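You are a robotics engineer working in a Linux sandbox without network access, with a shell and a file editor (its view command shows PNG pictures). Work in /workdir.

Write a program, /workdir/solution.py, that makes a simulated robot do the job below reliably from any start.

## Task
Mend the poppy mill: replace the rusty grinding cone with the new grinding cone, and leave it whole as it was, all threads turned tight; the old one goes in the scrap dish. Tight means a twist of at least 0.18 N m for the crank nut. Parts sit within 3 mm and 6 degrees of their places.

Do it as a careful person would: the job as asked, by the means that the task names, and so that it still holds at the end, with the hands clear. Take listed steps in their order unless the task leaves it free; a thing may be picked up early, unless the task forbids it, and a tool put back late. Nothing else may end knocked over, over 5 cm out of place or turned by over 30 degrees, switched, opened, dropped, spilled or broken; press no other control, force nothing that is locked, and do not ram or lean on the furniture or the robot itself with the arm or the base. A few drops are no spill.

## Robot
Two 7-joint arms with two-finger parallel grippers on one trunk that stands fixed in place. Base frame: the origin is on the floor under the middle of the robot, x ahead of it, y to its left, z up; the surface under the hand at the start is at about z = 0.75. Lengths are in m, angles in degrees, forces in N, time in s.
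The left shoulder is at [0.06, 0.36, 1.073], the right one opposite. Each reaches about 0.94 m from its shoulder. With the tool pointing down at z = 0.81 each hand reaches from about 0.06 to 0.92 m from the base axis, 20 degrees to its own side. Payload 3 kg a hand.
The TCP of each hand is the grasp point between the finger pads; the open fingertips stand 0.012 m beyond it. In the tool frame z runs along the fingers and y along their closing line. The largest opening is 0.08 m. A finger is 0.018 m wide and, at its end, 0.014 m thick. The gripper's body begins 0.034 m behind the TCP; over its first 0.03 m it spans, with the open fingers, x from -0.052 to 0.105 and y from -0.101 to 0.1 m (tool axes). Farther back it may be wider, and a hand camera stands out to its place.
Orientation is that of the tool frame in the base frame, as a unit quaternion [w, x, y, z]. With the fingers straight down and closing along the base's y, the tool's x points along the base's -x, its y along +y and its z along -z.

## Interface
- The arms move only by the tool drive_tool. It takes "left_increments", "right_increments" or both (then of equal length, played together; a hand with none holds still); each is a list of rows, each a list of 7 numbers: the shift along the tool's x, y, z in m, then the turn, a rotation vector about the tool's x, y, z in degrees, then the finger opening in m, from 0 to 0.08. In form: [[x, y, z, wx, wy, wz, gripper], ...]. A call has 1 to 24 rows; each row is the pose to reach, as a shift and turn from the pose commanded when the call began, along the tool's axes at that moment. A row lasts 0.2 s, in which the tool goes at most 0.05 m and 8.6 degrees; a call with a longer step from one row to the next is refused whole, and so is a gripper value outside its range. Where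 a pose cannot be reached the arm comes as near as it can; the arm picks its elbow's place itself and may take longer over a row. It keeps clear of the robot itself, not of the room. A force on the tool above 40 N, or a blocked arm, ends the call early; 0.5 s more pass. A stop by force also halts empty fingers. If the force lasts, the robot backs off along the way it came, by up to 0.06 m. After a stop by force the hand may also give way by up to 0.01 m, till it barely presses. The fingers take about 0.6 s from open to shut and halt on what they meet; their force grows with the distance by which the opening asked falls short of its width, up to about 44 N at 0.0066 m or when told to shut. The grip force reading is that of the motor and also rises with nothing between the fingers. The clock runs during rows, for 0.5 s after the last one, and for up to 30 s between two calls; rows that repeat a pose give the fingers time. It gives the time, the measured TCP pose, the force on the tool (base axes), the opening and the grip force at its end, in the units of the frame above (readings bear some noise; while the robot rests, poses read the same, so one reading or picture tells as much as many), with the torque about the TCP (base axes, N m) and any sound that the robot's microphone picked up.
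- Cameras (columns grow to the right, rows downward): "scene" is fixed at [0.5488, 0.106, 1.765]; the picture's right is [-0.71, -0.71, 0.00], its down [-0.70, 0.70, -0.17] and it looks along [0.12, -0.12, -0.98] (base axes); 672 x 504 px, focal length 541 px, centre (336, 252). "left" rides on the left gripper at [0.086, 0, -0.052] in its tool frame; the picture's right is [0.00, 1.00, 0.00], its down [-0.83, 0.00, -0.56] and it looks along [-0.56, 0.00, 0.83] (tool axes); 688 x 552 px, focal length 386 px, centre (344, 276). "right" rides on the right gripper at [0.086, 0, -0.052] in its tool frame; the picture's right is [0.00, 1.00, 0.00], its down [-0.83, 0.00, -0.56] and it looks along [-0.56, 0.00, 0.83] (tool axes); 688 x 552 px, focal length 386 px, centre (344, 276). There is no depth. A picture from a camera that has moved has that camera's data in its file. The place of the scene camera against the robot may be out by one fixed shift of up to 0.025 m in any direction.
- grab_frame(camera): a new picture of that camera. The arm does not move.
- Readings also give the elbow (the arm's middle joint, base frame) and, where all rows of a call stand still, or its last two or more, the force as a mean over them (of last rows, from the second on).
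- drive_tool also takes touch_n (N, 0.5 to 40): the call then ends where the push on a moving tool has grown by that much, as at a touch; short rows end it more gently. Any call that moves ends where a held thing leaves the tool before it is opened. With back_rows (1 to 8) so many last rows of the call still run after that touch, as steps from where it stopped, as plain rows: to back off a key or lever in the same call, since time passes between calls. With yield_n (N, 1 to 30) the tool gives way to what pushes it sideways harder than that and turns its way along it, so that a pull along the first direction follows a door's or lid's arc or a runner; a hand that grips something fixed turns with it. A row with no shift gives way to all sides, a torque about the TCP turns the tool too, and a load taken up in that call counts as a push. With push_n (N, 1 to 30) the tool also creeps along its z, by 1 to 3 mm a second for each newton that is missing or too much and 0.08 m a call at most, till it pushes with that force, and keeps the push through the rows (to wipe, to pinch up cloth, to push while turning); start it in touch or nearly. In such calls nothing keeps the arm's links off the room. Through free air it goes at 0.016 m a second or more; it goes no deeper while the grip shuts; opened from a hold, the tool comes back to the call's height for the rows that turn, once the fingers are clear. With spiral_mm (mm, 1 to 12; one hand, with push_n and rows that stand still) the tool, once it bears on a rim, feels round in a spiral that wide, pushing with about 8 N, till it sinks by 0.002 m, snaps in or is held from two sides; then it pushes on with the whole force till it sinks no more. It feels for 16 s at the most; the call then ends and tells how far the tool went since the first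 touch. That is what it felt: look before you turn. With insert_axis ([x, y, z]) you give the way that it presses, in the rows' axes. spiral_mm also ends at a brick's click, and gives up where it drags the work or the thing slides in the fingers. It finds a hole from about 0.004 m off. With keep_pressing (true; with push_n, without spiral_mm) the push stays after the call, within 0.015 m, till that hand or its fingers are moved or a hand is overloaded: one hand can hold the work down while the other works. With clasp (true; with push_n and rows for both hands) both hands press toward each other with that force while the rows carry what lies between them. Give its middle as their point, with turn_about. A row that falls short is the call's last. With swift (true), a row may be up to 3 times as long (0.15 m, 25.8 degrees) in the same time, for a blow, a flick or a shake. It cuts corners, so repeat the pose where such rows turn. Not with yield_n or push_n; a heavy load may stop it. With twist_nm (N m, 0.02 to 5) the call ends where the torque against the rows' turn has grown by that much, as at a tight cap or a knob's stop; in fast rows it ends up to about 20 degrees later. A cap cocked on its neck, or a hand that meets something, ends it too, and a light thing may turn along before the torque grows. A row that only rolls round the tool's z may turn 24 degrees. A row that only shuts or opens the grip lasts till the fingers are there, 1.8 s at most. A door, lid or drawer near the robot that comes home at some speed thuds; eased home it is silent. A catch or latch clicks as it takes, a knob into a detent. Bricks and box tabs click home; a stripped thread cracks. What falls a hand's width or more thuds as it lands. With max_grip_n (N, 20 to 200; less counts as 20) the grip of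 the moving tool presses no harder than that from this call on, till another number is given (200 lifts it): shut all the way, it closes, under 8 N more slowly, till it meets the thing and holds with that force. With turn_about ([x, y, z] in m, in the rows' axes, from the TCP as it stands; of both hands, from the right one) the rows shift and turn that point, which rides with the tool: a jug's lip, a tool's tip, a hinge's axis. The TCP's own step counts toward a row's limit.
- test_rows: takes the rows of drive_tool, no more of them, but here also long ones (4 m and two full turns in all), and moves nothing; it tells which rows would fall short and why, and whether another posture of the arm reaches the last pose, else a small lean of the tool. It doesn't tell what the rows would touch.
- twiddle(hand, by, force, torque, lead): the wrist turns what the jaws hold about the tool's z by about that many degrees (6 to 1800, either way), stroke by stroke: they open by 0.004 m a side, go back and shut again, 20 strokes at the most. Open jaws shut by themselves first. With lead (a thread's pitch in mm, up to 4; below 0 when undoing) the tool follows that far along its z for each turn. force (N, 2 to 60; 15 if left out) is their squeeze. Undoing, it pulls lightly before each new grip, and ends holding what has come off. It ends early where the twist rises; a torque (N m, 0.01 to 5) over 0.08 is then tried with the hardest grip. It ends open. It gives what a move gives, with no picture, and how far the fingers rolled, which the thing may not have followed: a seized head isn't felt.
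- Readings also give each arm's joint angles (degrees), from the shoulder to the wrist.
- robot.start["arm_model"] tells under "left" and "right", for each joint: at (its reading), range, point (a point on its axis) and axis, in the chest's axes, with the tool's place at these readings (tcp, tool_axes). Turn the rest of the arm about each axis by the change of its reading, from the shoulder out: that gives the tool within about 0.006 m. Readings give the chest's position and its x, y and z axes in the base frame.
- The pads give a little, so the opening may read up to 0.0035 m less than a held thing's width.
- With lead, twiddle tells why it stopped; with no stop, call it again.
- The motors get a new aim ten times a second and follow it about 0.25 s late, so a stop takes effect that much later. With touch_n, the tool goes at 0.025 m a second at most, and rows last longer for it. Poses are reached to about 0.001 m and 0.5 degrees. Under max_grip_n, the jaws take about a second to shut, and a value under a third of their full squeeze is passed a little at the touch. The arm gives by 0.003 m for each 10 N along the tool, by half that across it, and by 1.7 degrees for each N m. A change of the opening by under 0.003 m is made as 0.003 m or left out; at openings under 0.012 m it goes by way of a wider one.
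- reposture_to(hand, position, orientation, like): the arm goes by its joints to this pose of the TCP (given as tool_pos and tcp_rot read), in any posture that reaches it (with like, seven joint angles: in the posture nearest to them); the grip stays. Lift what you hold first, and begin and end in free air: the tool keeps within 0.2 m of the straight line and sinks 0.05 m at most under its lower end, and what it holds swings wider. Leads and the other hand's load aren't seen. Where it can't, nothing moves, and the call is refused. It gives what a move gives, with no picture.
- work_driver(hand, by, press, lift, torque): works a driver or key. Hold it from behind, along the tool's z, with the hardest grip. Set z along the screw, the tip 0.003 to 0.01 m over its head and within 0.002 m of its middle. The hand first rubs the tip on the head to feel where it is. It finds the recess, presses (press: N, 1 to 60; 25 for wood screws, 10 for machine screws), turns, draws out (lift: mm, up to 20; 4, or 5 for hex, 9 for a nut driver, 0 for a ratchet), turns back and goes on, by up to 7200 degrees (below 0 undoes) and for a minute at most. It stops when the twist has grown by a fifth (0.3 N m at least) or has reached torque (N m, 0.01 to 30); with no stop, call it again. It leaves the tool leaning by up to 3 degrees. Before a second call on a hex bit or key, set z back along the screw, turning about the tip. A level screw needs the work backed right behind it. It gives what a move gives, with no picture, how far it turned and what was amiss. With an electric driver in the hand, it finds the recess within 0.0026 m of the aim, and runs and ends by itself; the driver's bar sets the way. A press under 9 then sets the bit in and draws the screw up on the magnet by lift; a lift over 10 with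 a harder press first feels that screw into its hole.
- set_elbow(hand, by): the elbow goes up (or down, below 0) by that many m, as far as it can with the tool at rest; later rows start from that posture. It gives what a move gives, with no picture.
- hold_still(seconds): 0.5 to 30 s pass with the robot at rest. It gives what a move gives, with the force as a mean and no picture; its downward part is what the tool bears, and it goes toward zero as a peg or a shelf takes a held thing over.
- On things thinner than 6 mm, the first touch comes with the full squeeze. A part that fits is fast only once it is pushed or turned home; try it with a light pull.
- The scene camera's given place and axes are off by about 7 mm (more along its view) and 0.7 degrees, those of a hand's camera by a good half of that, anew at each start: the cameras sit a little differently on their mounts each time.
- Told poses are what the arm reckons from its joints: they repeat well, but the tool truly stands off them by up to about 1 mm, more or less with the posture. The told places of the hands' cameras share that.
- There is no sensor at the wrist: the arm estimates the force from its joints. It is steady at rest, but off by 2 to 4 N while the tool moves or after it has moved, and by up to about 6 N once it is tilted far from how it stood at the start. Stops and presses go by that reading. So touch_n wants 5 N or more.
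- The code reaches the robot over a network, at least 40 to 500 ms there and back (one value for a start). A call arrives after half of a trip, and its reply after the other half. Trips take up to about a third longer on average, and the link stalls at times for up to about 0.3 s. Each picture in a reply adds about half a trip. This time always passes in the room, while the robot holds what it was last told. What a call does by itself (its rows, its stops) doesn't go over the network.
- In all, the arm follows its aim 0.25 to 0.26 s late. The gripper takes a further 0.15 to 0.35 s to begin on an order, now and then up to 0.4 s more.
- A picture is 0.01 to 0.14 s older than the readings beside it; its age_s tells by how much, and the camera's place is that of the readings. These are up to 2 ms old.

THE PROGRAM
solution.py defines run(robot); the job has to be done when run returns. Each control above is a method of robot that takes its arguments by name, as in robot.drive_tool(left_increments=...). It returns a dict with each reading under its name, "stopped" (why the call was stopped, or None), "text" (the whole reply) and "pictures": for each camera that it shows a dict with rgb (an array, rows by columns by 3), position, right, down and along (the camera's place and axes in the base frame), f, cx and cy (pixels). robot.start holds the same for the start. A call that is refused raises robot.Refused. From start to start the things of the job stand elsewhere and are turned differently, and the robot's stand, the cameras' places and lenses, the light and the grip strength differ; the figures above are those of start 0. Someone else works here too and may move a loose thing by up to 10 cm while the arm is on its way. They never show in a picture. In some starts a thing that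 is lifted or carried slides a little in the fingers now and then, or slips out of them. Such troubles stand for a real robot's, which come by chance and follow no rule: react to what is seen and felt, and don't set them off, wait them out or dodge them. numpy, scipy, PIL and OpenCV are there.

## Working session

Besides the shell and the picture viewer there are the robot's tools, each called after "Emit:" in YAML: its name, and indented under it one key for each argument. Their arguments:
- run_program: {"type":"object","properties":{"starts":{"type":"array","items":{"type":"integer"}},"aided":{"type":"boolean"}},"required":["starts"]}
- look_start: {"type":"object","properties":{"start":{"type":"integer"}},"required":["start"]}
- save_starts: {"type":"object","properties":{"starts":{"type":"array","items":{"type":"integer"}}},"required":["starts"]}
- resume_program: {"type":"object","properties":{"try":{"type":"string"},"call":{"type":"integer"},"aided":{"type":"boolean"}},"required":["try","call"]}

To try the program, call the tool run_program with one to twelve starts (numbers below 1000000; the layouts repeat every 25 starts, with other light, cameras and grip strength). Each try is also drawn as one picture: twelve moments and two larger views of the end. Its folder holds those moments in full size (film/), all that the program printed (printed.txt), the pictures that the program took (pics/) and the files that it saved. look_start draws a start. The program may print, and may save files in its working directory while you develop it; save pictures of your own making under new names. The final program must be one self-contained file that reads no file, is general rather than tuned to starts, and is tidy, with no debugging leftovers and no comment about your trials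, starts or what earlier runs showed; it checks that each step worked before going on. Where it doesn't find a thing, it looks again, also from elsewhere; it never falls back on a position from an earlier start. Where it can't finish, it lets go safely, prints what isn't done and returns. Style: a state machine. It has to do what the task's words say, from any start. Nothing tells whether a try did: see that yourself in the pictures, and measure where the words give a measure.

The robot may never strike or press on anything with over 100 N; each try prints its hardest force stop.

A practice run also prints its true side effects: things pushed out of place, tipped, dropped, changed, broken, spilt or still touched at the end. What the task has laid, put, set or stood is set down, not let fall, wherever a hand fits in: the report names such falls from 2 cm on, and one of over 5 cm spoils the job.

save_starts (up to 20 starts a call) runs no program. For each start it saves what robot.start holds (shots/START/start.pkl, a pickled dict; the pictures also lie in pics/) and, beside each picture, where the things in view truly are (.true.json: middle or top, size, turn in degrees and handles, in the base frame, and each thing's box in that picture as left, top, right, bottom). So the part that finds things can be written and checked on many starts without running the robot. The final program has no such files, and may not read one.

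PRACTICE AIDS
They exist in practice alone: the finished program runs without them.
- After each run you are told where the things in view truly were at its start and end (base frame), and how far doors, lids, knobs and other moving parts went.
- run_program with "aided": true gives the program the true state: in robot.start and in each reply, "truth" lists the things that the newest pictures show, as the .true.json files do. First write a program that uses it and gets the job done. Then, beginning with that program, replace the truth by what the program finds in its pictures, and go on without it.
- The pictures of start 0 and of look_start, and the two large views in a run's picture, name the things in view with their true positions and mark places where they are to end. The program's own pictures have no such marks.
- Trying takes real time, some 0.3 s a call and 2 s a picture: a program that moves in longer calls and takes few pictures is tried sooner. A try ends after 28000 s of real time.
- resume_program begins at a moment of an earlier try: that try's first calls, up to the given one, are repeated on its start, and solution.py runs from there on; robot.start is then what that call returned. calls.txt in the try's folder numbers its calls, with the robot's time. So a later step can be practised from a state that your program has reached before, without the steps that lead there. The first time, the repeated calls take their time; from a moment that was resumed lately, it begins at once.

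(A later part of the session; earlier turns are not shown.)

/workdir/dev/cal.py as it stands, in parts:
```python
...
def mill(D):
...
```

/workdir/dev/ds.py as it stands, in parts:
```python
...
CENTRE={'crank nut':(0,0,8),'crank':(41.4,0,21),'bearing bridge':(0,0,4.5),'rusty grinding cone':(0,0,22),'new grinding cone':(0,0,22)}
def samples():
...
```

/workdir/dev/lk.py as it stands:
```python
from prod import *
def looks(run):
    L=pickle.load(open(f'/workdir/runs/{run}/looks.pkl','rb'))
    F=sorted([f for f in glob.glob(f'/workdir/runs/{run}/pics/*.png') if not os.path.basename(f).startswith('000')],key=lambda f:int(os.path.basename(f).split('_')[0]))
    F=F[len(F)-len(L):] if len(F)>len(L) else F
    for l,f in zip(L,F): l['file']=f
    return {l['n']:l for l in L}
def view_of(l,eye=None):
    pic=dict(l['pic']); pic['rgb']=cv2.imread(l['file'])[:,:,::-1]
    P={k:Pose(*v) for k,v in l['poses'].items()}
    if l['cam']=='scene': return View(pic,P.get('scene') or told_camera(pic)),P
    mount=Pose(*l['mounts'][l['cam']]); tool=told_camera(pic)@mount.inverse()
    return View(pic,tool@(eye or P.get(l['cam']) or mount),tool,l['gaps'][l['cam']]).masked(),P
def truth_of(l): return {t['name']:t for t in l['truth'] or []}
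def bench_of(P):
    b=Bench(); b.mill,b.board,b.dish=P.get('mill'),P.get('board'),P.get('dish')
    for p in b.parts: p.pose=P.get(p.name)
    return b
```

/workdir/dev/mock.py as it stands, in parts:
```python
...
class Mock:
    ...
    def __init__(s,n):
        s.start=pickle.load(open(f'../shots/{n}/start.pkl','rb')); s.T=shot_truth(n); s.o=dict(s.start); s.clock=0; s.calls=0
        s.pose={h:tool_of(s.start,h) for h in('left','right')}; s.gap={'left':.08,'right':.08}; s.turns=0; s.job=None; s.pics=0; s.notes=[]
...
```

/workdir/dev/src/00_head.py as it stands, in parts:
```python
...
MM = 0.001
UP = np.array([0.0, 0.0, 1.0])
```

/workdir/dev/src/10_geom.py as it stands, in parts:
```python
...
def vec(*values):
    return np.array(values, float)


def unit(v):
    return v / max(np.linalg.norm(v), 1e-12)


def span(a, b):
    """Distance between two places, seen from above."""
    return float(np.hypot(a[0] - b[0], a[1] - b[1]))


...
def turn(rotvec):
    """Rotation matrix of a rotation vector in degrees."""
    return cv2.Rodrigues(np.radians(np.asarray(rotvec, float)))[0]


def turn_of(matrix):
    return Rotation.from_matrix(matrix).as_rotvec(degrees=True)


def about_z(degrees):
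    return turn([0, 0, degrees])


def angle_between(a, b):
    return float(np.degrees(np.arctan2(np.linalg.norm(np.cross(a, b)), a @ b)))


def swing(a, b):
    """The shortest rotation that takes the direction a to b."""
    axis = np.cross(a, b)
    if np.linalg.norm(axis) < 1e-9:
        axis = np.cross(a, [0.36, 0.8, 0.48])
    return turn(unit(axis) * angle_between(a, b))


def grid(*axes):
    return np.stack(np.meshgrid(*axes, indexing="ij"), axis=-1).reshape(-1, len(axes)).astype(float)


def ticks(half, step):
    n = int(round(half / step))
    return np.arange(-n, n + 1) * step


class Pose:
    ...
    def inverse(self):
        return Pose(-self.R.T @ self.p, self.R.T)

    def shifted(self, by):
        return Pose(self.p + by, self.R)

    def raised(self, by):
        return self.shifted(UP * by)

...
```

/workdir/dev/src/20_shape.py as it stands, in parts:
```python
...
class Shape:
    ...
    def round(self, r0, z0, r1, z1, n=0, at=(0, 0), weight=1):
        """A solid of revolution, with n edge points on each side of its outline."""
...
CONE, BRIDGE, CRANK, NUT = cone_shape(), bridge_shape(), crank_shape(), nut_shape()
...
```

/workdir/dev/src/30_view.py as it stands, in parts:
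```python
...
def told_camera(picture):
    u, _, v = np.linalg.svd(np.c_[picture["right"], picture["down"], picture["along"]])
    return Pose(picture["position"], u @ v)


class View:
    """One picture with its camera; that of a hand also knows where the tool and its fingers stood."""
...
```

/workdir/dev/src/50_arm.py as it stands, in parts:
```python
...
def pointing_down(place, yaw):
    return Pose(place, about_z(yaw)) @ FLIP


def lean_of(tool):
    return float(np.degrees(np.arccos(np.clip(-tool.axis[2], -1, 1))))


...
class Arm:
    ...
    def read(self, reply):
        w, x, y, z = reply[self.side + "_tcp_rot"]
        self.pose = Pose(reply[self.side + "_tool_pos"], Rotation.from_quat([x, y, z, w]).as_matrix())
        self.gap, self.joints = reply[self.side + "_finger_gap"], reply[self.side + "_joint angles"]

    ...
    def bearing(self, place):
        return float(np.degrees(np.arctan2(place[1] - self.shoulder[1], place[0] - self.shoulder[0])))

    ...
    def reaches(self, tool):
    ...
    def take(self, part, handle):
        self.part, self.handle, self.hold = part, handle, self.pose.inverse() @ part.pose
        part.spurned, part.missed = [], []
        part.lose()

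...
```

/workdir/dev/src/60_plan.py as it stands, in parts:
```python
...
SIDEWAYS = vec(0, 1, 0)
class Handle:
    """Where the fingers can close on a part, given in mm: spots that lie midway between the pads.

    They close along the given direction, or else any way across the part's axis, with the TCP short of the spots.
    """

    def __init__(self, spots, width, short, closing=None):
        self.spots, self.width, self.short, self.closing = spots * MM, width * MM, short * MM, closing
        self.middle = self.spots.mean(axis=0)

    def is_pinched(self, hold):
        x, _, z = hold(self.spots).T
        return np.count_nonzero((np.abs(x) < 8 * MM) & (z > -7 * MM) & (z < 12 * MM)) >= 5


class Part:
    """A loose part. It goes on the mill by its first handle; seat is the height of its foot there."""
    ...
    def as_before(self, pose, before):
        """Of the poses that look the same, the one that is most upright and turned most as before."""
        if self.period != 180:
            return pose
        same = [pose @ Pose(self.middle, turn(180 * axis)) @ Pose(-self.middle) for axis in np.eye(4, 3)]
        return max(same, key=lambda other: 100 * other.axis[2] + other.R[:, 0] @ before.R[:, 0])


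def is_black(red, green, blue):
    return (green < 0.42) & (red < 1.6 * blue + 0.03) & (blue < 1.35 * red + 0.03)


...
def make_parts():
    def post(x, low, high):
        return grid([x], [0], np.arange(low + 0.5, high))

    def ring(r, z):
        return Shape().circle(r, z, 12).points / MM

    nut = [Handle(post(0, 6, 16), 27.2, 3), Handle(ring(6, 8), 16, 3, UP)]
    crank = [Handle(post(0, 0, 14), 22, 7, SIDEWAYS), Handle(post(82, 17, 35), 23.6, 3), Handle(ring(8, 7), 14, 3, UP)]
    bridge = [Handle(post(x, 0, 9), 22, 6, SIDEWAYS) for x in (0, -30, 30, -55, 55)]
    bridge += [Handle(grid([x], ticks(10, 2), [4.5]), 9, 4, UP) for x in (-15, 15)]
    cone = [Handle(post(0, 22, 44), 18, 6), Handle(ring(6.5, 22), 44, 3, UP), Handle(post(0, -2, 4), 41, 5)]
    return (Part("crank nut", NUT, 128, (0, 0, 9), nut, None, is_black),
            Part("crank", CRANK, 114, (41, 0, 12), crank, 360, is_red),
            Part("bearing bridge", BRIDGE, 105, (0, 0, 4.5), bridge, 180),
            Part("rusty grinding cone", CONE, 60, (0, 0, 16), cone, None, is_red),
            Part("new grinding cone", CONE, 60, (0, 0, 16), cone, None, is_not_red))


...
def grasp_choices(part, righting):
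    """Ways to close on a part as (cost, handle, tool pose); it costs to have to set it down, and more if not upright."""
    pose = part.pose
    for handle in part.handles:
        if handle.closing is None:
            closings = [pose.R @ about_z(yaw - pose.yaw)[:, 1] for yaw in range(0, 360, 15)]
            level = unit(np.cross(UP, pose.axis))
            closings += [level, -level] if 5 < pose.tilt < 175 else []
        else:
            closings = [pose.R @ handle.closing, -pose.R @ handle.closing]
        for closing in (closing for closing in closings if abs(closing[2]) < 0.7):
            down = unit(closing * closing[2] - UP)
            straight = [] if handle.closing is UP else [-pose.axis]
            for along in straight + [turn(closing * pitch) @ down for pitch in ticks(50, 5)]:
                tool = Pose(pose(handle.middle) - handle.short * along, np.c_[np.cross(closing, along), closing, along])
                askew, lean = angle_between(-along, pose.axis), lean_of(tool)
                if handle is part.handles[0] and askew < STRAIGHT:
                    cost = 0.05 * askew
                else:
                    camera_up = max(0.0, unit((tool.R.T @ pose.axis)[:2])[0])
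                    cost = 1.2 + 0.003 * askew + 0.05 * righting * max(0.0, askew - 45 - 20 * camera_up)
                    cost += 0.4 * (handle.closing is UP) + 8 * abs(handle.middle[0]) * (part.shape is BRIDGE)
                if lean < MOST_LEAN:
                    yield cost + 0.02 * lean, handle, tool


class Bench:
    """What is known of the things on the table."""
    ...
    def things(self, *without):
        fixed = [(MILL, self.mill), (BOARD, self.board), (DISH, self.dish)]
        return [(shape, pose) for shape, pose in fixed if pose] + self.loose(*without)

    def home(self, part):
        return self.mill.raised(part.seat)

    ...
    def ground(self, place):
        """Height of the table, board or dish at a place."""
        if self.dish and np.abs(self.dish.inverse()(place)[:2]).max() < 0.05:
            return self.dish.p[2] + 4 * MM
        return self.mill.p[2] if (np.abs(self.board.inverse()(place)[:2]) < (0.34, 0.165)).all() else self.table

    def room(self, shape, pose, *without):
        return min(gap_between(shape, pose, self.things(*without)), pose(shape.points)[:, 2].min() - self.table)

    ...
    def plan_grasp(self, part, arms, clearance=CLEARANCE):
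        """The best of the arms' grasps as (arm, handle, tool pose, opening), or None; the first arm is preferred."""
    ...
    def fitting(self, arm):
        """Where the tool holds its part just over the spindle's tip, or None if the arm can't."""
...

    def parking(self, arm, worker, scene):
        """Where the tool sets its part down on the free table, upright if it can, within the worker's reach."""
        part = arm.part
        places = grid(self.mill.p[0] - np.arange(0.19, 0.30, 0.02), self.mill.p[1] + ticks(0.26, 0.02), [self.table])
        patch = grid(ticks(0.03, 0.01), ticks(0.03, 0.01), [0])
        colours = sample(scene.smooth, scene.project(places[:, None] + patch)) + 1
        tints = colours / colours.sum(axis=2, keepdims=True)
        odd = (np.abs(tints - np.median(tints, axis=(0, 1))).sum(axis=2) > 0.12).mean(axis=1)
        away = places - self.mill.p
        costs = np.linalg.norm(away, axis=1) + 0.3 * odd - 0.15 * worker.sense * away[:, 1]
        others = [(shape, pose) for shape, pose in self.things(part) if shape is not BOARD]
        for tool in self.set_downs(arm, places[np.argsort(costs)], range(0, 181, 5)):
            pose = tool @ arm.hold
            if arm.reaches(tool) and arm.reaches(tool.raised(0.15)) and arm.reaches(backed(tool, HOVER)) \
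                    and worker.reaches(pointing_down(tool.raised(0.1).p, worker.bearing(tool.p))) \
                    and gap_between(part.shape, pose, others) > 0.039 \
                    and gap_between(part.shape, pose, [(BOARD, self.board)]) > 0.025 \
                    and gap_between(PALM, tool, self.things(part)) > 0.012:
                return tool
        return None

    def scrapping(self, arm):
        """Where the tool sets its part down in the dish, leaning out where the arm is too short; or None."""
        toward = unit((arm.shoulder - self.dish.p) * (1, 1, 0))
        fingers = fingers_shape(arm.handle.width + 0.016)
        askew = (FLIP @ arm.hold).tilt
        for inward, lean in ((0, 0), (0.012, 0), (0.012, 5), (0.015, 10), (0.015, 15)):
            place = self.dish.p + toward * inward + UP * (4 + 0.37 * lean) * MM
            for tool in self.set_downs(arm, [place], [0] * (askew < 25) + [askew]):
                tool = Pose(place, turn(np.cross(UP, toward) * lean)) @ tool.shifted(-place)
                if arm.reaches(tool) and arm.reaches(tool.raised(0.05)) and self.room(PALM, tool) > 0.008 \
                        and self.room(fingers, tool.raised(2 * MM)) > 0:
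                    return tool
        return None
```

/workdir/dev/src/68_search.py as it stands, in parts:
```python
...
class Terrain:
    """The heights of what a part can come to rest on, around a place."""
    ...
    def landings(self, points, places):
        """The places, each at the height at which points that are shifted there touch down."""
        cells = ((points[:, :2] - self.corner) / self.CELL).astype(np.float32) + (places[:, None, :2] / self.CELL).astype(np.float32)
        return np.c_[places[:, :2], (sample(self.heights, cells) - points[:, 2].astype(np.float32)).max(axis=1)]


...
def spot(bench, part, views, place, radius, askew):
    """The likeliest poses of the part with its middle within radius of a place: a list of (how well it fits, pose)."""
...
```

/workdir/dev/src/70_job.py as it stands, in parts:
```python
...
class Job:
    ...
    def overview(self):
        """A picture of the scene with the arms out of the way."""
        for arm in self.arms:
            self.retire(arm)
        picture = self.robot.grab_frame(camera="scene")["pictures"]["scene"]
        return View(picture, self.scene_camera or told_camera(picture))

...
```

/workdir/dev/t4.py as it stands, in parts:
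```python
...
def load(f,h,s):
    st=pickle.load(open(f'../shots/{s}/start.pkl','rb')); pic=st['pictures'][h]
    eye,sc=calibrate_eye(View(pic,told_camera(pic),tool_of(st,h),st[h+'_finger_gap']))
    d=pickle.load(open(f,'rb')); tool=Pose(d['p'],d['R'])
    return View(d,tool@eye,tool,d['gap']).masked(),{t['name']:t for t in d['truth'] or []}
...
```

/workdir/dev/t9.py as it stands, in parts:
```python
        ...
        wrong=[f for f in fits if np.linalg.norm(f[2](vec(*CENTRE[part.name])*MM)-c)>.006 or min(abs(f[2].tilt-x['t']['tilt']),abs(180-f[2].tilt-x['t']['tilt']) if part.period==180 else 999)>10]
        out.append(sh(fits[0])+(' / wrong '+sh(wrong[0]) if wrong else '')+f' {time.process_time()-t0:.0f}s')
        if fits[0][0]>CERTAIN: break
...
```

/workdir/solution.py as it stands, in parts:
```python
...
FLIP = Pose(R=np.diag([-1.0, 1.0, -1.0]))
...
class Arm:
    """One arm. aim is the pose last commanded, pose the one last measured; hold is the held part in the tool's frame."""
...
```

```bash
cd /workdir/dev; sed -i 's/(red < 1.6 \* blue + 0.03)/(red < 1.8 * blue + 0.08)/' src/60_plan.py
cat > t12.py <<'EOF'
from lk import *
class R0:
    def __init__(s,n): s.start=pickle.load(open(f'../shots/{n}/start.pkl','rb'))
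rng=np.random.default_rng(int(sys.argv[1])); r=R0(0); arms=[Arm(r,h) for h in('left','right')]
scene=View(r.start['pictures']['scene'],told_camera(r.start['pictures']['scene']))
def rest(b,part,R,place):
    way=Pose(-R@part.middle,R); T=Terrain(b.things(part),b.table,place)
    return way.shifted(T.landings(way(part.shape.points),place[None])[0])
def fall(part,pose):
    t=pose.tilt
    if part.shape is NUT: n=0 if t<30 else 42 if t<73 else 90 if t<113 else 180
    elif part.shape is CONE: n=0 if t<50 else 107
    elif part.shape is CRANK: n=0 if t<28 else 90
    else: n=0 if t<66 else 90
    return turn(turn_of(swing(pose.axis,UP))*(1-n/max(t,1e-6)))@pose.R
cases=[('nut',(0,42,0)),('nut',(0,90,0)),('nut',(0,180,0)),('crank',(90,0,0)),('crank',(-90,0,0)),('bridge',(0,0,0)),('bridge',(90,0,0)),('new',(0,107,0)),('rusty',(0,107,0)),('crank',(0,0,0)),('new',(0,0,0)),('nut',(0,0,0))]
for it in range(int(sys.argv[2])):
    name,rv=cases[it%len(cases)]
    b=Bench(); m=[(.765,-.08),(.765,-.03),(.765,.02),(.765,.07),(.815,.12)][rng.integers(5)]
    b.mill=Pose((*m,.762),about_z(-90)); b.board=Pose((.795,m[1],.762),about_z(-90)); b.dish=b.mill.shifted(vec(-.055,.205,0)); part=getattr(b,name)
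    for p in (b.new,b.bridge,b.crank)[:{'nut':3,'crank':2,'bridge':1}.get(name,0)]: p.pose=b.home(p)
    worker=min(arms,key=lambda a:span(a.shoulder,b.mill.p)); order=sorted(arms,key=lambda a:a is not worker)
    while True:
        place=b.mill.p+vec(rng.uniform(-.33,.03),rng.uniform(-.25,.25),0); R=about_z(rng.uniform(0,360))@turn(rv); pose=rest(b,part,R,place)
        if pose(part.shape.points)[:,2].min()<b.ground(place)+.002: break
    out=[]; t0=time.process_time()
    for step in range(5):
        part.pose=pose
        for a in arms: a.aim=a.rest; a.part=None
        plan=b.plan_grasp(part,order)
        if not plan: out.append('NOPLAN'); break
        a,h,tool,op=plan; a.aim=a.pose=tool; a.take(part,h)
        s=f"{a.side[0]}h{part.handles.index(h)} l{lean_of(tool):.0f} a{(FLIP@a.hold).tilt:.0f} o{(op-h.width)*1e3:.0f}"
        if name=='rusty' and b.scrapping(a): out.append(s+' SCRAP'); break
        if name!='rusty' and b.fitting(a) and not(name=='nut' and pose.tilt>6): out.append(s+' FIT'); break
        t=b.parking(a,worker,scene)
        if t is None: out.append(s+' NOPARK'); break
        pose=t@a.hold; out.append(s+f" >l{lean_of(t):.0f} t{pose.tilt:.0f}"); pose=rest(b,part,fall(part,pose),pose(part.middle))
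    print(name,rv,np.round((place-b.mill.p)[:2]*1e3),m[1],' | '.join(out),f'{time.process_time()-t0:.0f}s',flush=True)
EOF
export OMP_NUM_THREADS=1 OPENBLAS_NUM_THREADS=1; (timeout 500 python t12.py 0 36 > /tmp/a0.txt 2>&1 & timeout 500 python t12.py 1 36 > /tmp/a1.txt 2>&1; wait); cat /tmp/a0.txt /tmp/a1.txt | sort
```

```text
bridge (0, 0, 0) [-217.  -93.] -0.03 rh0 l0 a0 o20 FIT 0s
bridge (0, 0, 0) [-222.  -39.] 0.07 lh0 l0 a0 o20 FIT 0s
bridge (0, 0, 0) [-229.   -7.] 0.02 lh0 l0 a0 o20 FIT 0s
bridge (0, 0, 0) [-242.  134.] 0.12 lh0 l0 a0 o20 FIT 0s
bridge (0, 0, 0) [-258.  221.] -0.08 rh0 l0 a0 o20 FIT 0s
bridge (0, 0, 0) [-326.  -67.] -0.08 rh0 l0 a0 o20 FIT 0s
bridge (90, 0, 0) [-231.  101.] -0.03 rh6 l0 a90 o20 >l30 t60 | rh0 l0 a0 o20 FIT 0s
bridge (90, 0, 0) [-253. -184.] -0.08 rh5 l0 a90 o20 >l30 t60 | rh0 l0 a0 o20 FIT 0s
bridge (90, 0, 0) [-272.  235.] 0.07 lh5 l0 a90 o20 >l30 t60 | lh0 l0 a0 o20 FIT 0s
bridge (90, 0, 0) [-289.  115.] 0.07 lh5 l0 a90 o20 >l30 t60 | lh0 l0 a0 o20 FIT 0s
bridge (90, 0, 0) [-307.  163.] 0.12 lh6 l0 a90 o20 >l30 t60 | lh0 l0 a0 o20 FIT 0s
bridge (90, 0, 0) [-89.  74.] -0.08 NOPLAN 1s
crank (-90, 0, 0) [-121. -101.] 0.12 rh1 l20 a70 o20 >l50 t20 | lh0 l0 a0 o20 FIT 0s
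crank (-90, 0, 0) [-226.   43.] -0.08 rh1 l20 a70 o20 >l50 t20 | rh0 l0 a0 o20 FIT 0s
crank (-90, 0, 0) [-257. -119.] -0.03 rh1 l20 a70 o20 >l50 t20 | rh0 l0 a0 o20 FIT 0s
crank (-90, 0, 0) [-267.  182.] 0.07 lh1 l40 a50 o20 >l35 t15 | lh0 l0 a0 o20 FIT 0s
crank (-90, 0, 0) [-290. -148.] 0.02 lh1 l25 a65 o20 >l50 t15 | lh0 l0 a0 o20 FIT 0s
crank (-90, 0, 0) [-32. 193.] 0.02 lh1 l0 a90 o20 >l40 t50 | lh1 l25 a65 o20 >l40 t25 | lh0 l0 a0 o20 FIT 2s
crank (0, 0, 0) [ -59. -176.] 0.07 lh1 l15 a15 o20 >l15 t0 | lh0 l0 a0 o20 FIT 0s
crank (0, 0, 0) [-19. 191.] -0.03 lh0 l5 a5 o20 FIT 0s
crank (0, 0, 0) [-193.  113.] -0.03 rh0 l0 a0 o10 FIT 0s
crank (0, 0, 0) [-224.  173.] 0.02 lh0 l0 a0 o20 FIT 0s
crank (0, 0, 0) [-246.  151.] 0.12 lh0 l0 a0 o20 FIT 0s
crank (0, 0, 0) [-281.  111.] 0.07 lh0 l0 a0 o20 FIT 0s
crank (90, 0, 0) [-118. -238.] 0.07 lh1 l25 a65 o20 >l50 t15 | lh1 l0 a0 o20 >l0 t0 | lh1 l0 a0 o20 >l0 t0 | lh1 l0 a0 o20 >l0 t0 | lh1 l0 a0 o20 >l0 t0 1s
crank (90, 0, 0) [-221.  -23.] 0.02 lh1 l0 a90 o20 >l35 t55 | lh1 l20 a70 o20 >l40 t30 | lh1 l20 a70 o20 >l40 t30 | lh1 l20 a70 o20 >l40 t30 | lh1 l20 a70 o20 >l50 t20 3s
crank (90, 0, 0) [-243.  194.] 0.12 lh1 l30 a60 o20 >l40 t20 | lh1 l0 a0 o20 >l0 t0 | lh1 l0 a0 o20 >l0 t0 | lh0 l0 a0 o20 FIT 1s
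crank (90, 0, 0) [-311.  -48.] -0.08 rh1 l25 a65 o20 >l50 t15 | rh1 l0 a0 o20 >l0 t0 | rh1 l0 a0 o20 >l0 t0 | rh1 l0 a0 o20 >l0 t0 | rh1 l0 a0 o20 >l0 t0 1s
crank (90, 0, 0) [-329.  179.] 0.07 rh1 l25 a65 o20 >l50 t15 | lh1 l0 a0 o20 >l0 t0 | lh1 l0 a0 o20 >l0 t0 | lh1 l0 a0 o20 >l0 t0 | lh1 l0 a0 o20 >l0 t0 1s
crank (90, 0, 0) [-68. -67.] 0.07 NOPLAN 1s
new (0, 0, 0) [ -47. -154.] -0.08 rh0 l0 a0 o20 FIT 0s
new (0, 0, 0) [-13. 156.] 0.07 lh0 l0 a0 o20 FIT 0s
new (0, 0, 0) [-136.  -29.] 0.12 lh0 l0 a0 o20 FIT 0s
new (0, 0, 0) [-201.   36.] -0.03 rh0 l0 a0 o20 FIT 0s
new (0, 0, 0) [-207.   22.] -0.08 rh0 l0 a0 o20 FIT 0s
new (0, 0, 0) [-262.  -54.] 0.12 lh0 l0 a0 o20 FIT 0s
new (0, 107, 0) [  18. -243.] -0.08 rh2 l30 a77 o20 >l42 t35 | rh0 l0 a0 o20 FIT 0s
new (0, 107, 0) [ -47. -102.] 0.12 rh0 l25 a82 o20 >l52 t30 | lh0 l0 a0 o20 FIT 1s
new (0, 107, 0) [-192.  249.] -0.08 rh2 l17 a92 o20 >l47 t45 | rh0 l0 a0 o20 FIT 1s
new (0, 107, 0) [-266.  -52.] 0.12 lh2 l25 a82 o20 >l42 t40 | lh0 l0 a0 o20 FIT 1s
new (0, 107, 0) [-284.  182.] 0.07 lh2 l30 a77 o20 >l42 t35 | lh0 l0 a0 o20 FIT 1s
new (0, 107, 0) [-288.   62.] 0.12 rh2 l25 a82 o20 >l42 t40 | lh0 l0 a0 o20 FIT 1s
nut (0, 0, 0) [  29. -128.] 0.02 rh0 l10 a10 o20 FIT 1s
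nut (0, 0, 0) [ 15. 213.] -0.03 lh0 l0 a0 o20 >l0 t0 | rh0 l0 a0 o20 FIT 0s
nut (0, 0, 0) [-105.   97.] 0.07 lh0 l0 a0 o20 FIT 0s
nut (0, 0, 0) [-116.  -81.] -0.03 rh0 l0 a0 o20 FIT 0s
nut (0, 0, 0) [-261. -209.] 0.07 lh0 l0 a0 o20 FIT 0s
nut (0, 0, 0) [-315.  116.] -0.03 rh0 l0 a0 o20 FIT 0s
nut (0, 180, 0) [-132. -236.] -0.03 rh0 l35 a145 o20 >l45 t100 | rh0 l25 a65 o20 >l30 t35 | rh0 l0 a42 o20 >l27 t15 | rh0 l0 a0 o20 FIT 3s
nut (0, 180, 0) [-134.  218.] 0.12 lh0 l30 a150 o20 >l45 t105 | lh0 l20 a70 o20 >l45 t25 | lh0 l0 a0 o20 FIT 1s
nut (0, 180, 0) [-166.   43.] 0.02 lh0 l25 a155 o20 >l45 t110 | lh0 l25 a65 o20 >l30 t35 | lh0 l0 a42 o20 >l27 t15 | lh0 l0 a0 o20 FIT 3s
nut (0, 180, 0) [-168.  148.] 0.02 lh0 l25 a155 o20 >l45 t110 | lh0 l25 a65 o20 >l30 t35 | lh0 l0 a42 o20 >l27 t15 | lh0 l0 a0 o20 FIT 3s
nut (0, 180, 0) [-306.  -78.] 0.02 lh0 l25 a155 o20 >l45 t110 | lh0 l25 a65 o20 >l30 t35 | lh0 l0 a42 o20 >l27 t15 | lh0 l0 a0 o20 FIT 3s
nut (0, 180, 0) [-40. 232.] 0.07 lh0 l30 a150 o10 >l45 t105 | lh0 l25 a65 o20 >l30 t35 | lh0 l0 a42 o20 >l27 t15 | lh0 l0 a0 o20 FIT 3s
nut (0, 42, 0) [  12. -178.] 0.02 rh0 l12 a40 o5 >l30 t10 | lh0 l0 a0 o20 FIT 1s
nut (0, 42, 0) [ -71. -242.] 0.02 rh0 l0 a42 o20 >l42 t0 | lh0 l0 a0 o20 FIT 1s
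nut (0, 42, 0) [-233. -230.] 0.12 lh0 l0 a42 o20 >l27 t15 | lh0 l0 a0 o20 FIT 1s
nut (0, 42, 0) [-237.  132.] -0.03 rh0 l0 a42 o20 >l42 t0 | rh0 l0 a0 o20 FIT 1s
nut (0, 42, 0) [-248.   62.] -0.03 rh0 l35 a7 o20 >l7 t0 | rh0 l0 a0 o20 FIT 1s
nut (0, 42, 0) [-327.   73.] 0.07 lh0 l40 a2 o20 >l2 t0 | lh0 l0 a0 o20 FIT 0s
nut (0, 90, 0) [ -14. -221.] 0.12 rh0 l10 a80 o20 >l30 t50 | lh0 l30 a12 o20 >l12 t0 | lh0 l0 a0 o20 FIT 1s
nut (0, 90, 0) [ -29. -109.] 0.12 rh0 l25 a115 o20 >l30 t85 | lh0 l20 a70 o20 >l45 t25 | lh0 l0 a0 o20 FIT 1s
nut (0, 90, 0) [-145.  215.] -0.08 rh0 l10 a80 o20 >l50 t30 | rh0 l0 a42 o20 >l27 t15 | rh0 l0 a0 o20 FIT 2s
nut (0, 90, 0) [-218.  -38.] 0.02 lh0 l35 a55 o20 >l30 t25 | lh0 l0 a0 o20 FIT 0s
nut (0, 90, 0) [-284.  -62.] -0.08 rh0 l25 a65 o20 >l45 t20 | rh0 l0 a0 o20 FIT 0s
nut (0, 90, 0) [-37. 206.] 0.07 lh0 l26 a65 o20 >l45 t20 | lh0 l0 a0 o20 FIT 1s
rusty (0, 107, 0) [   0. -230.] -0.03 rh2 l0 a107 o20 SCRAP 0s
rusty (0, 107, 0) [  15. -176.] -0.08 rh2 l11 a102 o20 SCRAP 1s
rusty (0, 107, 0) [-175.   -6.] 0.02 lh2 l0 a107 o20 SCRAP 0s
rusty (0, 107, 0) [-178. -197.] 0.07 lh2 l0 a107 o20 SCRAP 0s
rusty (0, 107, 0) [-276.  232.] 0.07 lh2 l0 a107 o20 SCRAP 0s
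rusty (0, 107, 0) [-96.  94.] -0.03 lh0 l5 a102 o20 SCRAP 0s
```

```bash
cd /workdir/dev/src; python - <<'EOF'
p='60_plan.py'; s=open(p).read()
s=s.replace('''    They close along the given direction, or else any way across the part's axis, with the TCP short of the spots.
    """

    def __init__(self, spots, width, short, closing=None):
        self.spots, self.width, self.short, self.closing = spots * MM, width * MM, short * MM, closing
        self.middle = self.spots.mean(axis=0)
''','''    They close along the given direction, or else any way across the part's axis, with the TCP short of the spots.
    The poorer the grip, the higher its cost.
    """

    def __init__(self, spots, width, short, closing=None, cost=0.0):
        self.spots, self.width, self.short = spots * MM, width * MM, short * MM
        self.middle, self.closing, self.cost = self.spots.mean(axis=0), closing, cost
''')
old=s[s.index('    nut = [Handle('):s.index('    return (Part("crank nut"')]
new='''    nut = [Handle(post(0, 6, 16), 27.2, 3), Handle(ring(6, 8), 16, 3, UP, 0.8)]
    crank = [Handle(post(0, 0, 14), 22, 7, SIDEWAYS), Handle(post(82, 17, 35), 23.6, 3), Handle(ring(8, 7), 14, 3, UP, 0.8)]
    bridge = [Handle(post(x, 0, 9), 22, 6, SIDEWAYS, abs(x) / 80) for x in (0, -30, 30, -55, 55)]
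    bridge += [Handle(grid([x], ticks(10, 2), [4.5]), 9, 4, UP, abs(x) / 80) for x in (-15, 15, -45, 45)]
    cone = [Handle(post(0, 22, 44), 18, 6), Handle(ring(6.5, 22), 44, 3, UP, 1.5), Handle(post(0, -2, 4), 41, 5, None, 3.0)]
'''
s=s.replace(old,new)
s=s.replace('''                    camera_up = max(0.0, unit((tool.R.T @ pose.axis)[:2])[0])
                    cost = 1.2 + 0.003 * askew + 0.05 * righting * max(0.0, askew - 45 - 20 * camera_up)
                    cost += 0.4 * (handle.closing is UP) + 8 * abs(handle.middle[0]) * (part.shape is BRIDGE)
''','''                    left = righting * max(0.0, askew - 45 - 20 * max(0.0, unit((tool.R.T @ pose.axis)[:2])[0]))
                    cost = 2.0 + handle.cost + 0.003 * askew + 0.06 * left + 0.08 * max(0.0, left - 80)
''')
old=s[s.index('    def parking(self'):s.index('    def scrapping(self')]
new=old.replace('''                    and worker.reaches(pointing_down(tool.raised(0.1).p, worker.bearing(tool.p))) \\
''','''                    and self.within_grasp(worker, part, pose) \\
''')
new+='''    def within_grasp(self, arm, part, pose):
        """Whether the arm could take the part from about that pose, in a way that suits the mill if it stands upright."""
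        if not part.period or pose.tilt > 30:
            return arm.reaches(pointing_down(pose.p + UP * 0.12, arm.bearing(pose.p)))
        return any(all(arm.reaches(pointing_down(at.p + UP * z, at.yaw + flip + off))
                       for at, z, off in ((pose, 0.12, -8), (pose, 0.02, 8), (self.home(part), 0.05, 0))) for flip in (0, 180))

'''
s=s.replace(old,new)
open(p,'w').write(s)
EOF
cd ..; export OMP_NUM_THREADS=1 OPENBLAS_NUM_THREADS=1; (timeout 500 python t12.py 0 48 > /tmp/a0.txt 2>&1 & timeout 500 python t12.py 2 48 > /tmp/a1.txt 2>&1; wait); cat /tmp/a0.txt /tmp/a1.txt | sort | grep -v "(0, 0, 0).* FIT 0s" | sed 's/ o20//g'
```

```text
bridge (0, 0, 0) [ -32. -195.] 0.07 rh0 l0 a0 >l0 t0 | lh0 l0 a0 FIT 1s
bridge (90, 0, 0) [-190. -219.] 0.07 lh6 l0 a90 >l30 t60 | lh0 l0 a0 FIT 0s
bridge (90, 0, 0) [-231.  101.] -0.03 rh6 l0 a90 >l30 t60 | rh0 l0 a0 FIT 0s
bridge (90, 0, 0) [-242.   70.] -0.08 rh6 l0 a90 >l30 t60 | rh0 l0 a0 FIT 0s
bridge (90, 0, 0) [-289.  115.] 0.07 lh5 l0 a90 >l30 t60 | lh0 l0 a0 FIT 0s
bridge (90, 0, 0) [-315.  100.] -0.08 rh6 l0 a90 >l30 t60 | rh0 l0 a0 FIT 0s
bridge (90, 0, 0) [-316.  101.] 0.02 lh5 l0 a90 >l30 t60 | lh0 l0 a0 FIT 0s
bridge (90, 0, 0) [-328. -176.] 0.02 lh5 l0 a90 >l30 t60 | lh0 l0 a0 FIT 0s
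bridge (90, 0, 0) [-89.  74.] -0.08 rh8 l35 a90 >l50 t40 | rh0 l0 a0 FIT 2s
crank (-90, 0, 0) [  17. -243.] 0.12 rh1 l10 a100 >l50 t50 | lh1 l20 a70 >l50 t20 | lh0 l0 a0 FIT 1s
crank (-90, 0, 0) [ -80. -196.] 0.12 lh2 l5 a90 >l30 t60 | lh1 l35 a55 >l35 t20 | lh0 l0 a0 FIT 2s
crank (-90, 0, 0) [-121. -101.] 0.12 rh1 l25 a65 >l50 t15 | lh0 l0 a0 FIT 0s
crank (-90, 0, 0) [-124. -247.] 0.02 rh1 l25 a65 >l50 t15 | lh0 l0 a0 FIT 0s
crank (-90, 0, 0) [-226.   43.] -0.08 rh1 l20 a70 >l50 t20 | rh0 l0 a0 FIT 0s
crank (-90, 0, 0) [-256. -121.] 0.12 rh1 l25 a65 >l50 t15 | lh0 l0 a0 FIT 0s
crank (-90, 0, 0) [-267.  182.] 0.07 rh1 l25 a65 >l50 t15 | lh0 l0 a0 FIT 0s
crank (-90, 0, 0) [-325. -102.] -0.03 lh1 l25 a65 >l50 t15 | rh0 l0 a0 FIT 0s
crank (90, 0, 0) [-141.   12.] 0.12 lh2 l0 a90 >l25 t65 | lh1 l15 a75 >l50 t25 | lh0 l0 a0 FIT 1s
crank (90, 0, 0) [-243.  194.] 0.12 lh1 l30 a60 >l40 t20 | lh0 l0 a0 FIT 1s
crank (90, 0, 0) [-276.  -34.] -0.08 rh1 l25 a65 >l50 t15 | rh0 l0 a0 FIT 0s
crank (90, 0, 0) [-290. -152.] 0.02 rh1 l20 a70 >l50 t20 | lh0 l0 a0 FIT 0s
crank (90, 0, 0) [-292. -248.] 0.12 rh1 l25 a65 >l50 t15 | lh0 l0 a0 FIT 0s
crank (90, 0, 0) [-311.  -48.] -0.08 rh1 l25 a65 >l50 t15 | rh0 l0 a0 FIT 0s
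crank (90, 0, 0) [-315. -102.] 0.12 rh1 l25 a65 >l50 t15 | lh0 l0 a0 FIT 0s
crank (90, 0, 0) [-329.  179.] 0.07 rh1 l25 a65 >l50 t15 | lh0 l0 a0 FIT 0s
new (0, 0, 0) [ 16. 105.] -0.03 lh0 l30 a30 >l30 t0 | rh0 l0 a0 FIT 2s
new (0, 0, 0) [-102.   -2.] -0.03 rh0 l10 a10 FIT 1s
new (0, 107, 0) [  18. -243.] -0.08 rh0 l25 a82 >l47 t35 | rh0 l0 a0 FIT 0s
new (0, 107, 0) [ -7. 168.] 0.12 lh2 l25 a82 >l42 t40 | lh0 l0 a0 FIT 1s
new (0, 107, 0) [ -79. -207.] 0.12 lh0 l25 a82 >l52 t30 | lh0 l0 a0 FIT 0s
new (0, 107, 0) [-155.  196.] 0.07 lh0 l19 a92 >l47 t45 | lh0 l0 a0 FIT 0s
new (0, 107, 0) [-171.  -99.] 0.12 lh0 l30 a77 >l47 t30 | lh0 l0 a0 FIT 0s
new (0, 107, 0) [-192.  249.] -0.08 rh0 l5 a102 >l52 t50 | rh0 l0 a0 FIT 1s
new (0, 107, 0) [-284.  182.] 0.07 lh0 l20 a87 >l52 t35 | lh0 l0 a0 FIT 0s
new (0, 107, 0) [-298.  -52.] 0.02 lh0 l40 a67 >l42 t25 | lh0 l0 a0 FIT 0s
nut (0, 0, 0) [  20. -116.] 0.02 rh0 l25 a25 >l25 t0 | lh0 l0 a0 FIT 3s
nut (0, 0, 0) [-87. -91.] 0.12 lh0 l10 a10 FIT 1s
nut (0, 180, 0) [ -1. 118.] -0.08 lh0 l20 a160 >l45 t115 | rh0 l30 a150 >l45 t105 | rh0 l25 a65 >l30 t35 | rh0 l30 a12 >l12 t0 | rh0 l0 a0 FIT 4s
nut (0, 180, 0) [-128.   39.] 0.12 lh0 l35 a145 >l45 t100 | lh0 l20 a70 >l45 t25 | lh0 l0 a0 FIT 1s
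nut (0, 180, 0) [-134.  218.] 0.12 lh0 l30 a150 >l45 t105 | lh0 l20 a70 >l45 t25 | lh0 l0 a0 FIT 1s
nut (0, 180, 0) [-168.  148.] 0.02 lh0 l30 a150 >l45 t105 | lh0 l25 a65 >l30 t35 | lh0 l30 a12 >l12 t0 | lh0 l0 a0 FIT 3s
nut (0, 180, 0) [-231.   79.] 0.12 lh0 l30 a150 >l45 t105 | lh0 l20 a70 >l45 t25 | lh0 l0 a0 FIT 1s
nut (0, 180, 0) [-248.   95.] 0.02 lh0 l35 a145 >l45 t100 | lh0 l25 a65 >l30 t35 | lh0 l30 a12 >l12 t0 | lh0 l0 a0 FIT 3s
nut (0, 180, 0) [-261.   24.] 0.12 lh0 l35 a145 >l45 t100 | lh0 l20 a70 >l45 t25 | lh0 l0 a0 FIT 1s
nut (0, 180, 0) [-306.  -78.] 0.02 lh0 l35 a145 >l45 t100 | lh0 l25 a65 >l30 t35 | lh0 l30 a12 >l12 t0 | lh0 l0 a0 FIT 3s
nut (0, 42, 0) [ -71. -242.] 0.02 rh0 l30 a12 >l12 t0 | lh0 l0 a0 FIT 1s
nut (0, 42, 0) [-149.  219.] 0.07 lh0 l0 a42 >l32 t10 | lh0 l0 a0 FIT 1s
nut (0, 42, 0) [-169.  152.] -0.08 lh0 l30 a12 >l12 t0 | rh0 l0 a0 FIT 2s
nut (0, 42, 0) [-223.  157.] 0.12 lh0 l30 a12 >l12 t0 | lh0 l0 a0 FIT 1s
nut (0, 42, 0) [-224.   76.] 0.02 lh0 l35 a7 >l7 t0 | lh0 l0 a0 FIT 1s
nut (0, 42, 0) [-233. -230.] 0.12 lh0 l30 a12 >l12 t0 | lh0 l0 a0 FIT 1s
nut (0, 42, 0) [-241. -179.] 0.07 lh0 l40 a2 >l2 t0 | lh0 l0 a0 FIT 0s
nut (0, 42, 0) [-248.   62.] -0.03 rh0 l35 a7 >l7 t0 | rh0 l0 a0 FIT 1s
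nut (0, 90, 0) [ -14. -221.] 0.12 rh0 l10 a80 >l30 t50 | lh0 l30 a12 >l12 t0 | lh0 l0 a0 FIT 1s
nut (0, 90, 0) [ -73. -166.] 0.12 lh0 l17 a75 >l45 t30 | lh0 l0 a0 FIT 1s
nut (0, 90, 0) [-114.  114.] -0.03 lh0 l20 a70 >l45 t25 | rh0 l0 a0 FIT 1s
nut (0, 90, 0) [-123.   59.] 0.07 lh0 l25 a65 >l45 t20 | lh0 l0 a0 FIT 0s
nut (0, 90, 0) [-133.  146.] -0.03 rh0 l30 a60 o5 >l45 t15 | rh0 l0 a0 FIT 2s
nut (0, 90, 0) [-145.  215.] -0.08 rh0 l10 a80 >l50 t30 | rh0 l30 a12 >l12 t0 | rh0 l0 a0 FIT 1s
nut (0, 90, 0) [-275.    9.] 0.02 rh0 l25 a65 >l45 t20 | lh0 l0 a0 FIT 0s
nut (0, 90, 0) [-37. 206.] 0.07 lh0 l26 a65 >l45 t20 | lh0 l0 a0 FIT 1s
rusty (0, 107, 0) [  15. -176.] -0.08 rh0 l9 a107 SCRAP 0s
rusty (0, 107, 0) [ -1. 133.] -0.03 rh2 l45 a152 SCRAP 2s
rusty (0, 107, 0) [-104.   96.] 0.12 lh2 l0 a107 SCRAP 1s
rusty (0, 107, 0) [-117.  133.] 0.07 lh1 l17 a90 SCRAP 2s
rusty (0, 107, 0) [-175.   -6.] 0.02 lh0 l5 a102 SCRAP 0s
rusty (0, 107, 0) [-255.   32.] -0.08 rh0 l5 a102 SCRAP 0s
rusty (0, 107, 0) [-265.  150.] 0.12 lh0 l5 a102 SCRAP 0s
rusty (0, 107, 0) [-96.  94.] -0.03 lh0 l5 a102 SCRAP 0s
```

```bash
cd /workdir/dev; cat > t13.py <<'EOF'
from ds import *
class R0:
    def __init__(s,n): s.start=pickle.load(open(f'../shots/{n}/start.pkl','rb'))
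r=R0(0); arms=[Arm(r,h) for h in('left','right')]
S=samples()
for k in map(int,sys.argv[1:]):
    x=S[k]; t0=time.process_time()
    v,P=view_of(x['scene']); b=bench_of(P); c=vec(*x['t']['centre']); part=[p for p in b.parts if p.name==x['part']][0]; part.pose=None
    views=[view_of(l)[0] for l in x['hands']]; views=[views[1],views[0],views[2]]
    on=span(c,b.mill.p)<.07; place=b.mill.p+UP*.09 if on else vec(c[0]+.01,c[1],b.ground(c)); rad=.09 if on else .04
    fits=spot(b,part,views,place,rad,False)
    if max(f[0] for f in fits)<CERTAIN+.12*on: fits+=spot(b,part,views,place,rad,True)
    fits.sort(key=lambda f:-f[0]); p=part.pose=part.as_before(fits[0][1],b.mill); out=[]
    print(k,part.name,'T',x['t']['tilt'],' / '.join(f"q{q:.2f} e{np.linalg.norm(p(vec(*CENTRE[part.name])*MM)-c)*1e3:.0f} t{p.tilt:.0f} room{b.room(part.shape,p,part)*1e3:.1f}" for q,p in fits[:3]),f'{time.process_time()-t0:.0f}s',flush=True)
    order=sorted(arms,key=lambda a:span(a.shoulder,b.mill.p))
    for step in range(5):
        t0=time.process_time(); cl=CLEARANCE-2.5*MM*max(0,step-2); plan=b.plan_grasp(part,order,cl)
        if plan:
            a,h,tool,op=plan; print('    step',step,f"{a.side[0]}h{part.handles.index(h)} l{lean_of(tool):.0f} a{angle_between(-tool.axis,p.axis):.0f} o{(op-h.width)*1e3:.0f} at",(tool.inverse()(p(h.middle)))*1e3,f'{time.process_time()-t0:.0f}s'); break
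        else: print('    step',step,'none',f'{time.process_time()-t0:.0f}s')
        if step==0 and b.crank is not part: b.crank.pose=None
        if step==1 and b.bridge is not part: b.bridge.pose=None
EOF
export OMP_NUM_THREADS=1 OPENBLAS_NUM_THREADS=1; (timeout 550 python t13.py 0 9 15 22 39 11 16 18 30 36 > /tmp/a0.txt 2>&1 & timeout 550 python t13.py 31 32 28 35 10 14 8 2 23 > /tmp/a1.txt 2>&1; wait); cat /tmp/a0.txt /tmp/a1.txt
```

```text
0 crank nut T 144 q0.74 e7 t36 room-2.1 / q0.74 e7 t35 room-2.1 / q0.72 e6 t33 room-1.2 9s
    step 0 none 2s
    step 1 none 2s
    step 2 none 1s
    step 3 lh0 l16 a50 o20 at [ 2.27 -0.83 11.49] 1s
9 new grinding cone T 23 q0.85 e2 t27 room0.2 / q0.81 e2 t17 room-0.3 / q0.79 e4 t26 room0.2 10s
    step 0 lh0 l19 a11 o20 at [-0. -0.  6.] 0s
15 new grinding cone T 0 q0.90 e1 t0 room0.7 / q0.50 e79 t41 room-0.7 / q0.44 e85 t106 room-0.9 3s
    step 0 rh0 l0 a0 o20 at [0. 0. 6.] 0s
22 rusty grinding cone T 19 q0.91 e1 t17 room-0.4 / q0.82 e3 t25 room-0.1 / q0.80 e1 t16 room-0.6 6s
    step 0 lh0 l17 a0 o20 at [0. 0. 6.] 0s
39 rusty grinding cone T 39 q0.86 e1 t41 room0.1 / q0.63 e3 t44 room-0.5 / q0.61 e3 t47 room-0.7 6s
    step 0 rh0 l0 a41 o20 at [0. 0. 6.] 0s
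11 crank nut T 180 q0.84 e1 t179 room0.8 / q0.84 e1 t179 room0.8 / q0.60 e2 t41 room-3.2 3s
    step 0 none 4s
    step 1 none 3s
    step 2 none 3s
    step 3 none 3s
    step 4 lh0 l40 a141 o20 at [ 6.87 -0.08 11.19] 2s
16 crank nut T 180 q0.92 e1 t179 room1.1 / q0.92 e1 t179 room1.1 / q0.70 e4 t38 room-5.0 3s
    step 0 rh0 l35 a146 o20 at [ 5.43  0.01 10.75] 1s
18 bearing bridge T 148 q1.00 e1 t33 room0.6 / q1.00 e1 t33 room0.7 / q0.99 e1 t20 room0.4 5s
    step 0 none 1s
    step 1 none 1s
    step 2 none 1s
    step 3 none 1s
    step 4 rh4 l33 a0 o5 at [0.   0.92 7.44] 1s
30 crank nut T 17 q0.92 e1 t18 room1.1 / q0.91 e1 t17 room1.1 / q0.91 e1 t24 room0.6 4s
    step 0 lh0 l20 a2 o20 at [ 0.49 -0.    4.35] 1s
36 crank nut T 90 q0.80 e1 t88 room0.2 / q0.66 e8 t40 room-1.1 / q0.66 e8 t22 room-1.4 5s
    step 0 none 2s
    step 1 none 2s
    step 2 none 1s
    step 3 lh0 l25 a113 o20 at [0.88 0.   4.9 ] 1s
31 crank T 29 q0.83 e1 t32 room0.1 / q0.81 e2 t33 room0.6 / q0.70 e5 t30 room-1.3 58s
    step 0 lh1 l5 a31 o20 at [ 0. -0.  3.] 0s
32 new grinding cone T 82 q0.84 e1 t82 room0.3 / q0.81 e1 t87 room-0.8 / q0.68 e35 t132 room-0.8 20s
    step 0 lh0 l20 a62 o20 at [ 0. -0.  6.] 0s
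28 bearing bridge T 0 q0.98 e1 t1 room-0.5 / q0.98 e0 t0 room-0.4 / q0.98 e1 t0 room-0.4 7s
    step 0 lh0 l1 a0 o20 at [ 0.   -0.07  9.67] 0s
35 bearing bridge T 4 q0.99 e1 t4 room-0.3 / q0.98 e1 t4 room-0.3 / q0.98 e1 t4 room-0.3 7s
    step 0 rh0 l4 a0 o20 at [-0.  0.  6.] 0s
10 crank T 90 q0.89 e1 t91 room-0.7 / q0.89 e2 t92 room-0.8 / q0.76 e3 t87 room-0.9 11s
    step 0 rh1 l21 a71 o5 at [ 2.63  0.87 10.22] 1s
14 rusty grinding cone T 0 q0.90 e1 t0 room1.4 / q0.56 e7 t51 room-1.4 / q0.49 e8 t104 room-1.6 4s
    step 0 rh0 l20 a20 o20 at [-0.  0.  6.] 3s
8 rusty grinding cone T 90 q0.84 e1 t90 room-0.7 / q0.64 e4 t88 room-2.0 / q0.64 e4 t89 room-1.1 2s
    step 0 lh0 l15 a105 o20 at [0. 0. 6.] 0s
2 bearing bridge T 171 q0.98 e1 t9 room0.1 / q0.98 e1 t9 room0.1 / q0.98 e1 t9 room0.1 6s
    step 0 rh0 l9 a0 o20 at [0.36 0.05 8.37] 0s
23 new grinding cone T 105 q0.87 e1 t105 room0.7 / q0.87 e1 t105 room0.7 / q0.86 e1 t105 room0.6 5s
    step 0 lh0 l16 a106 o20 at [0.   1.1  9.92] 2s
```

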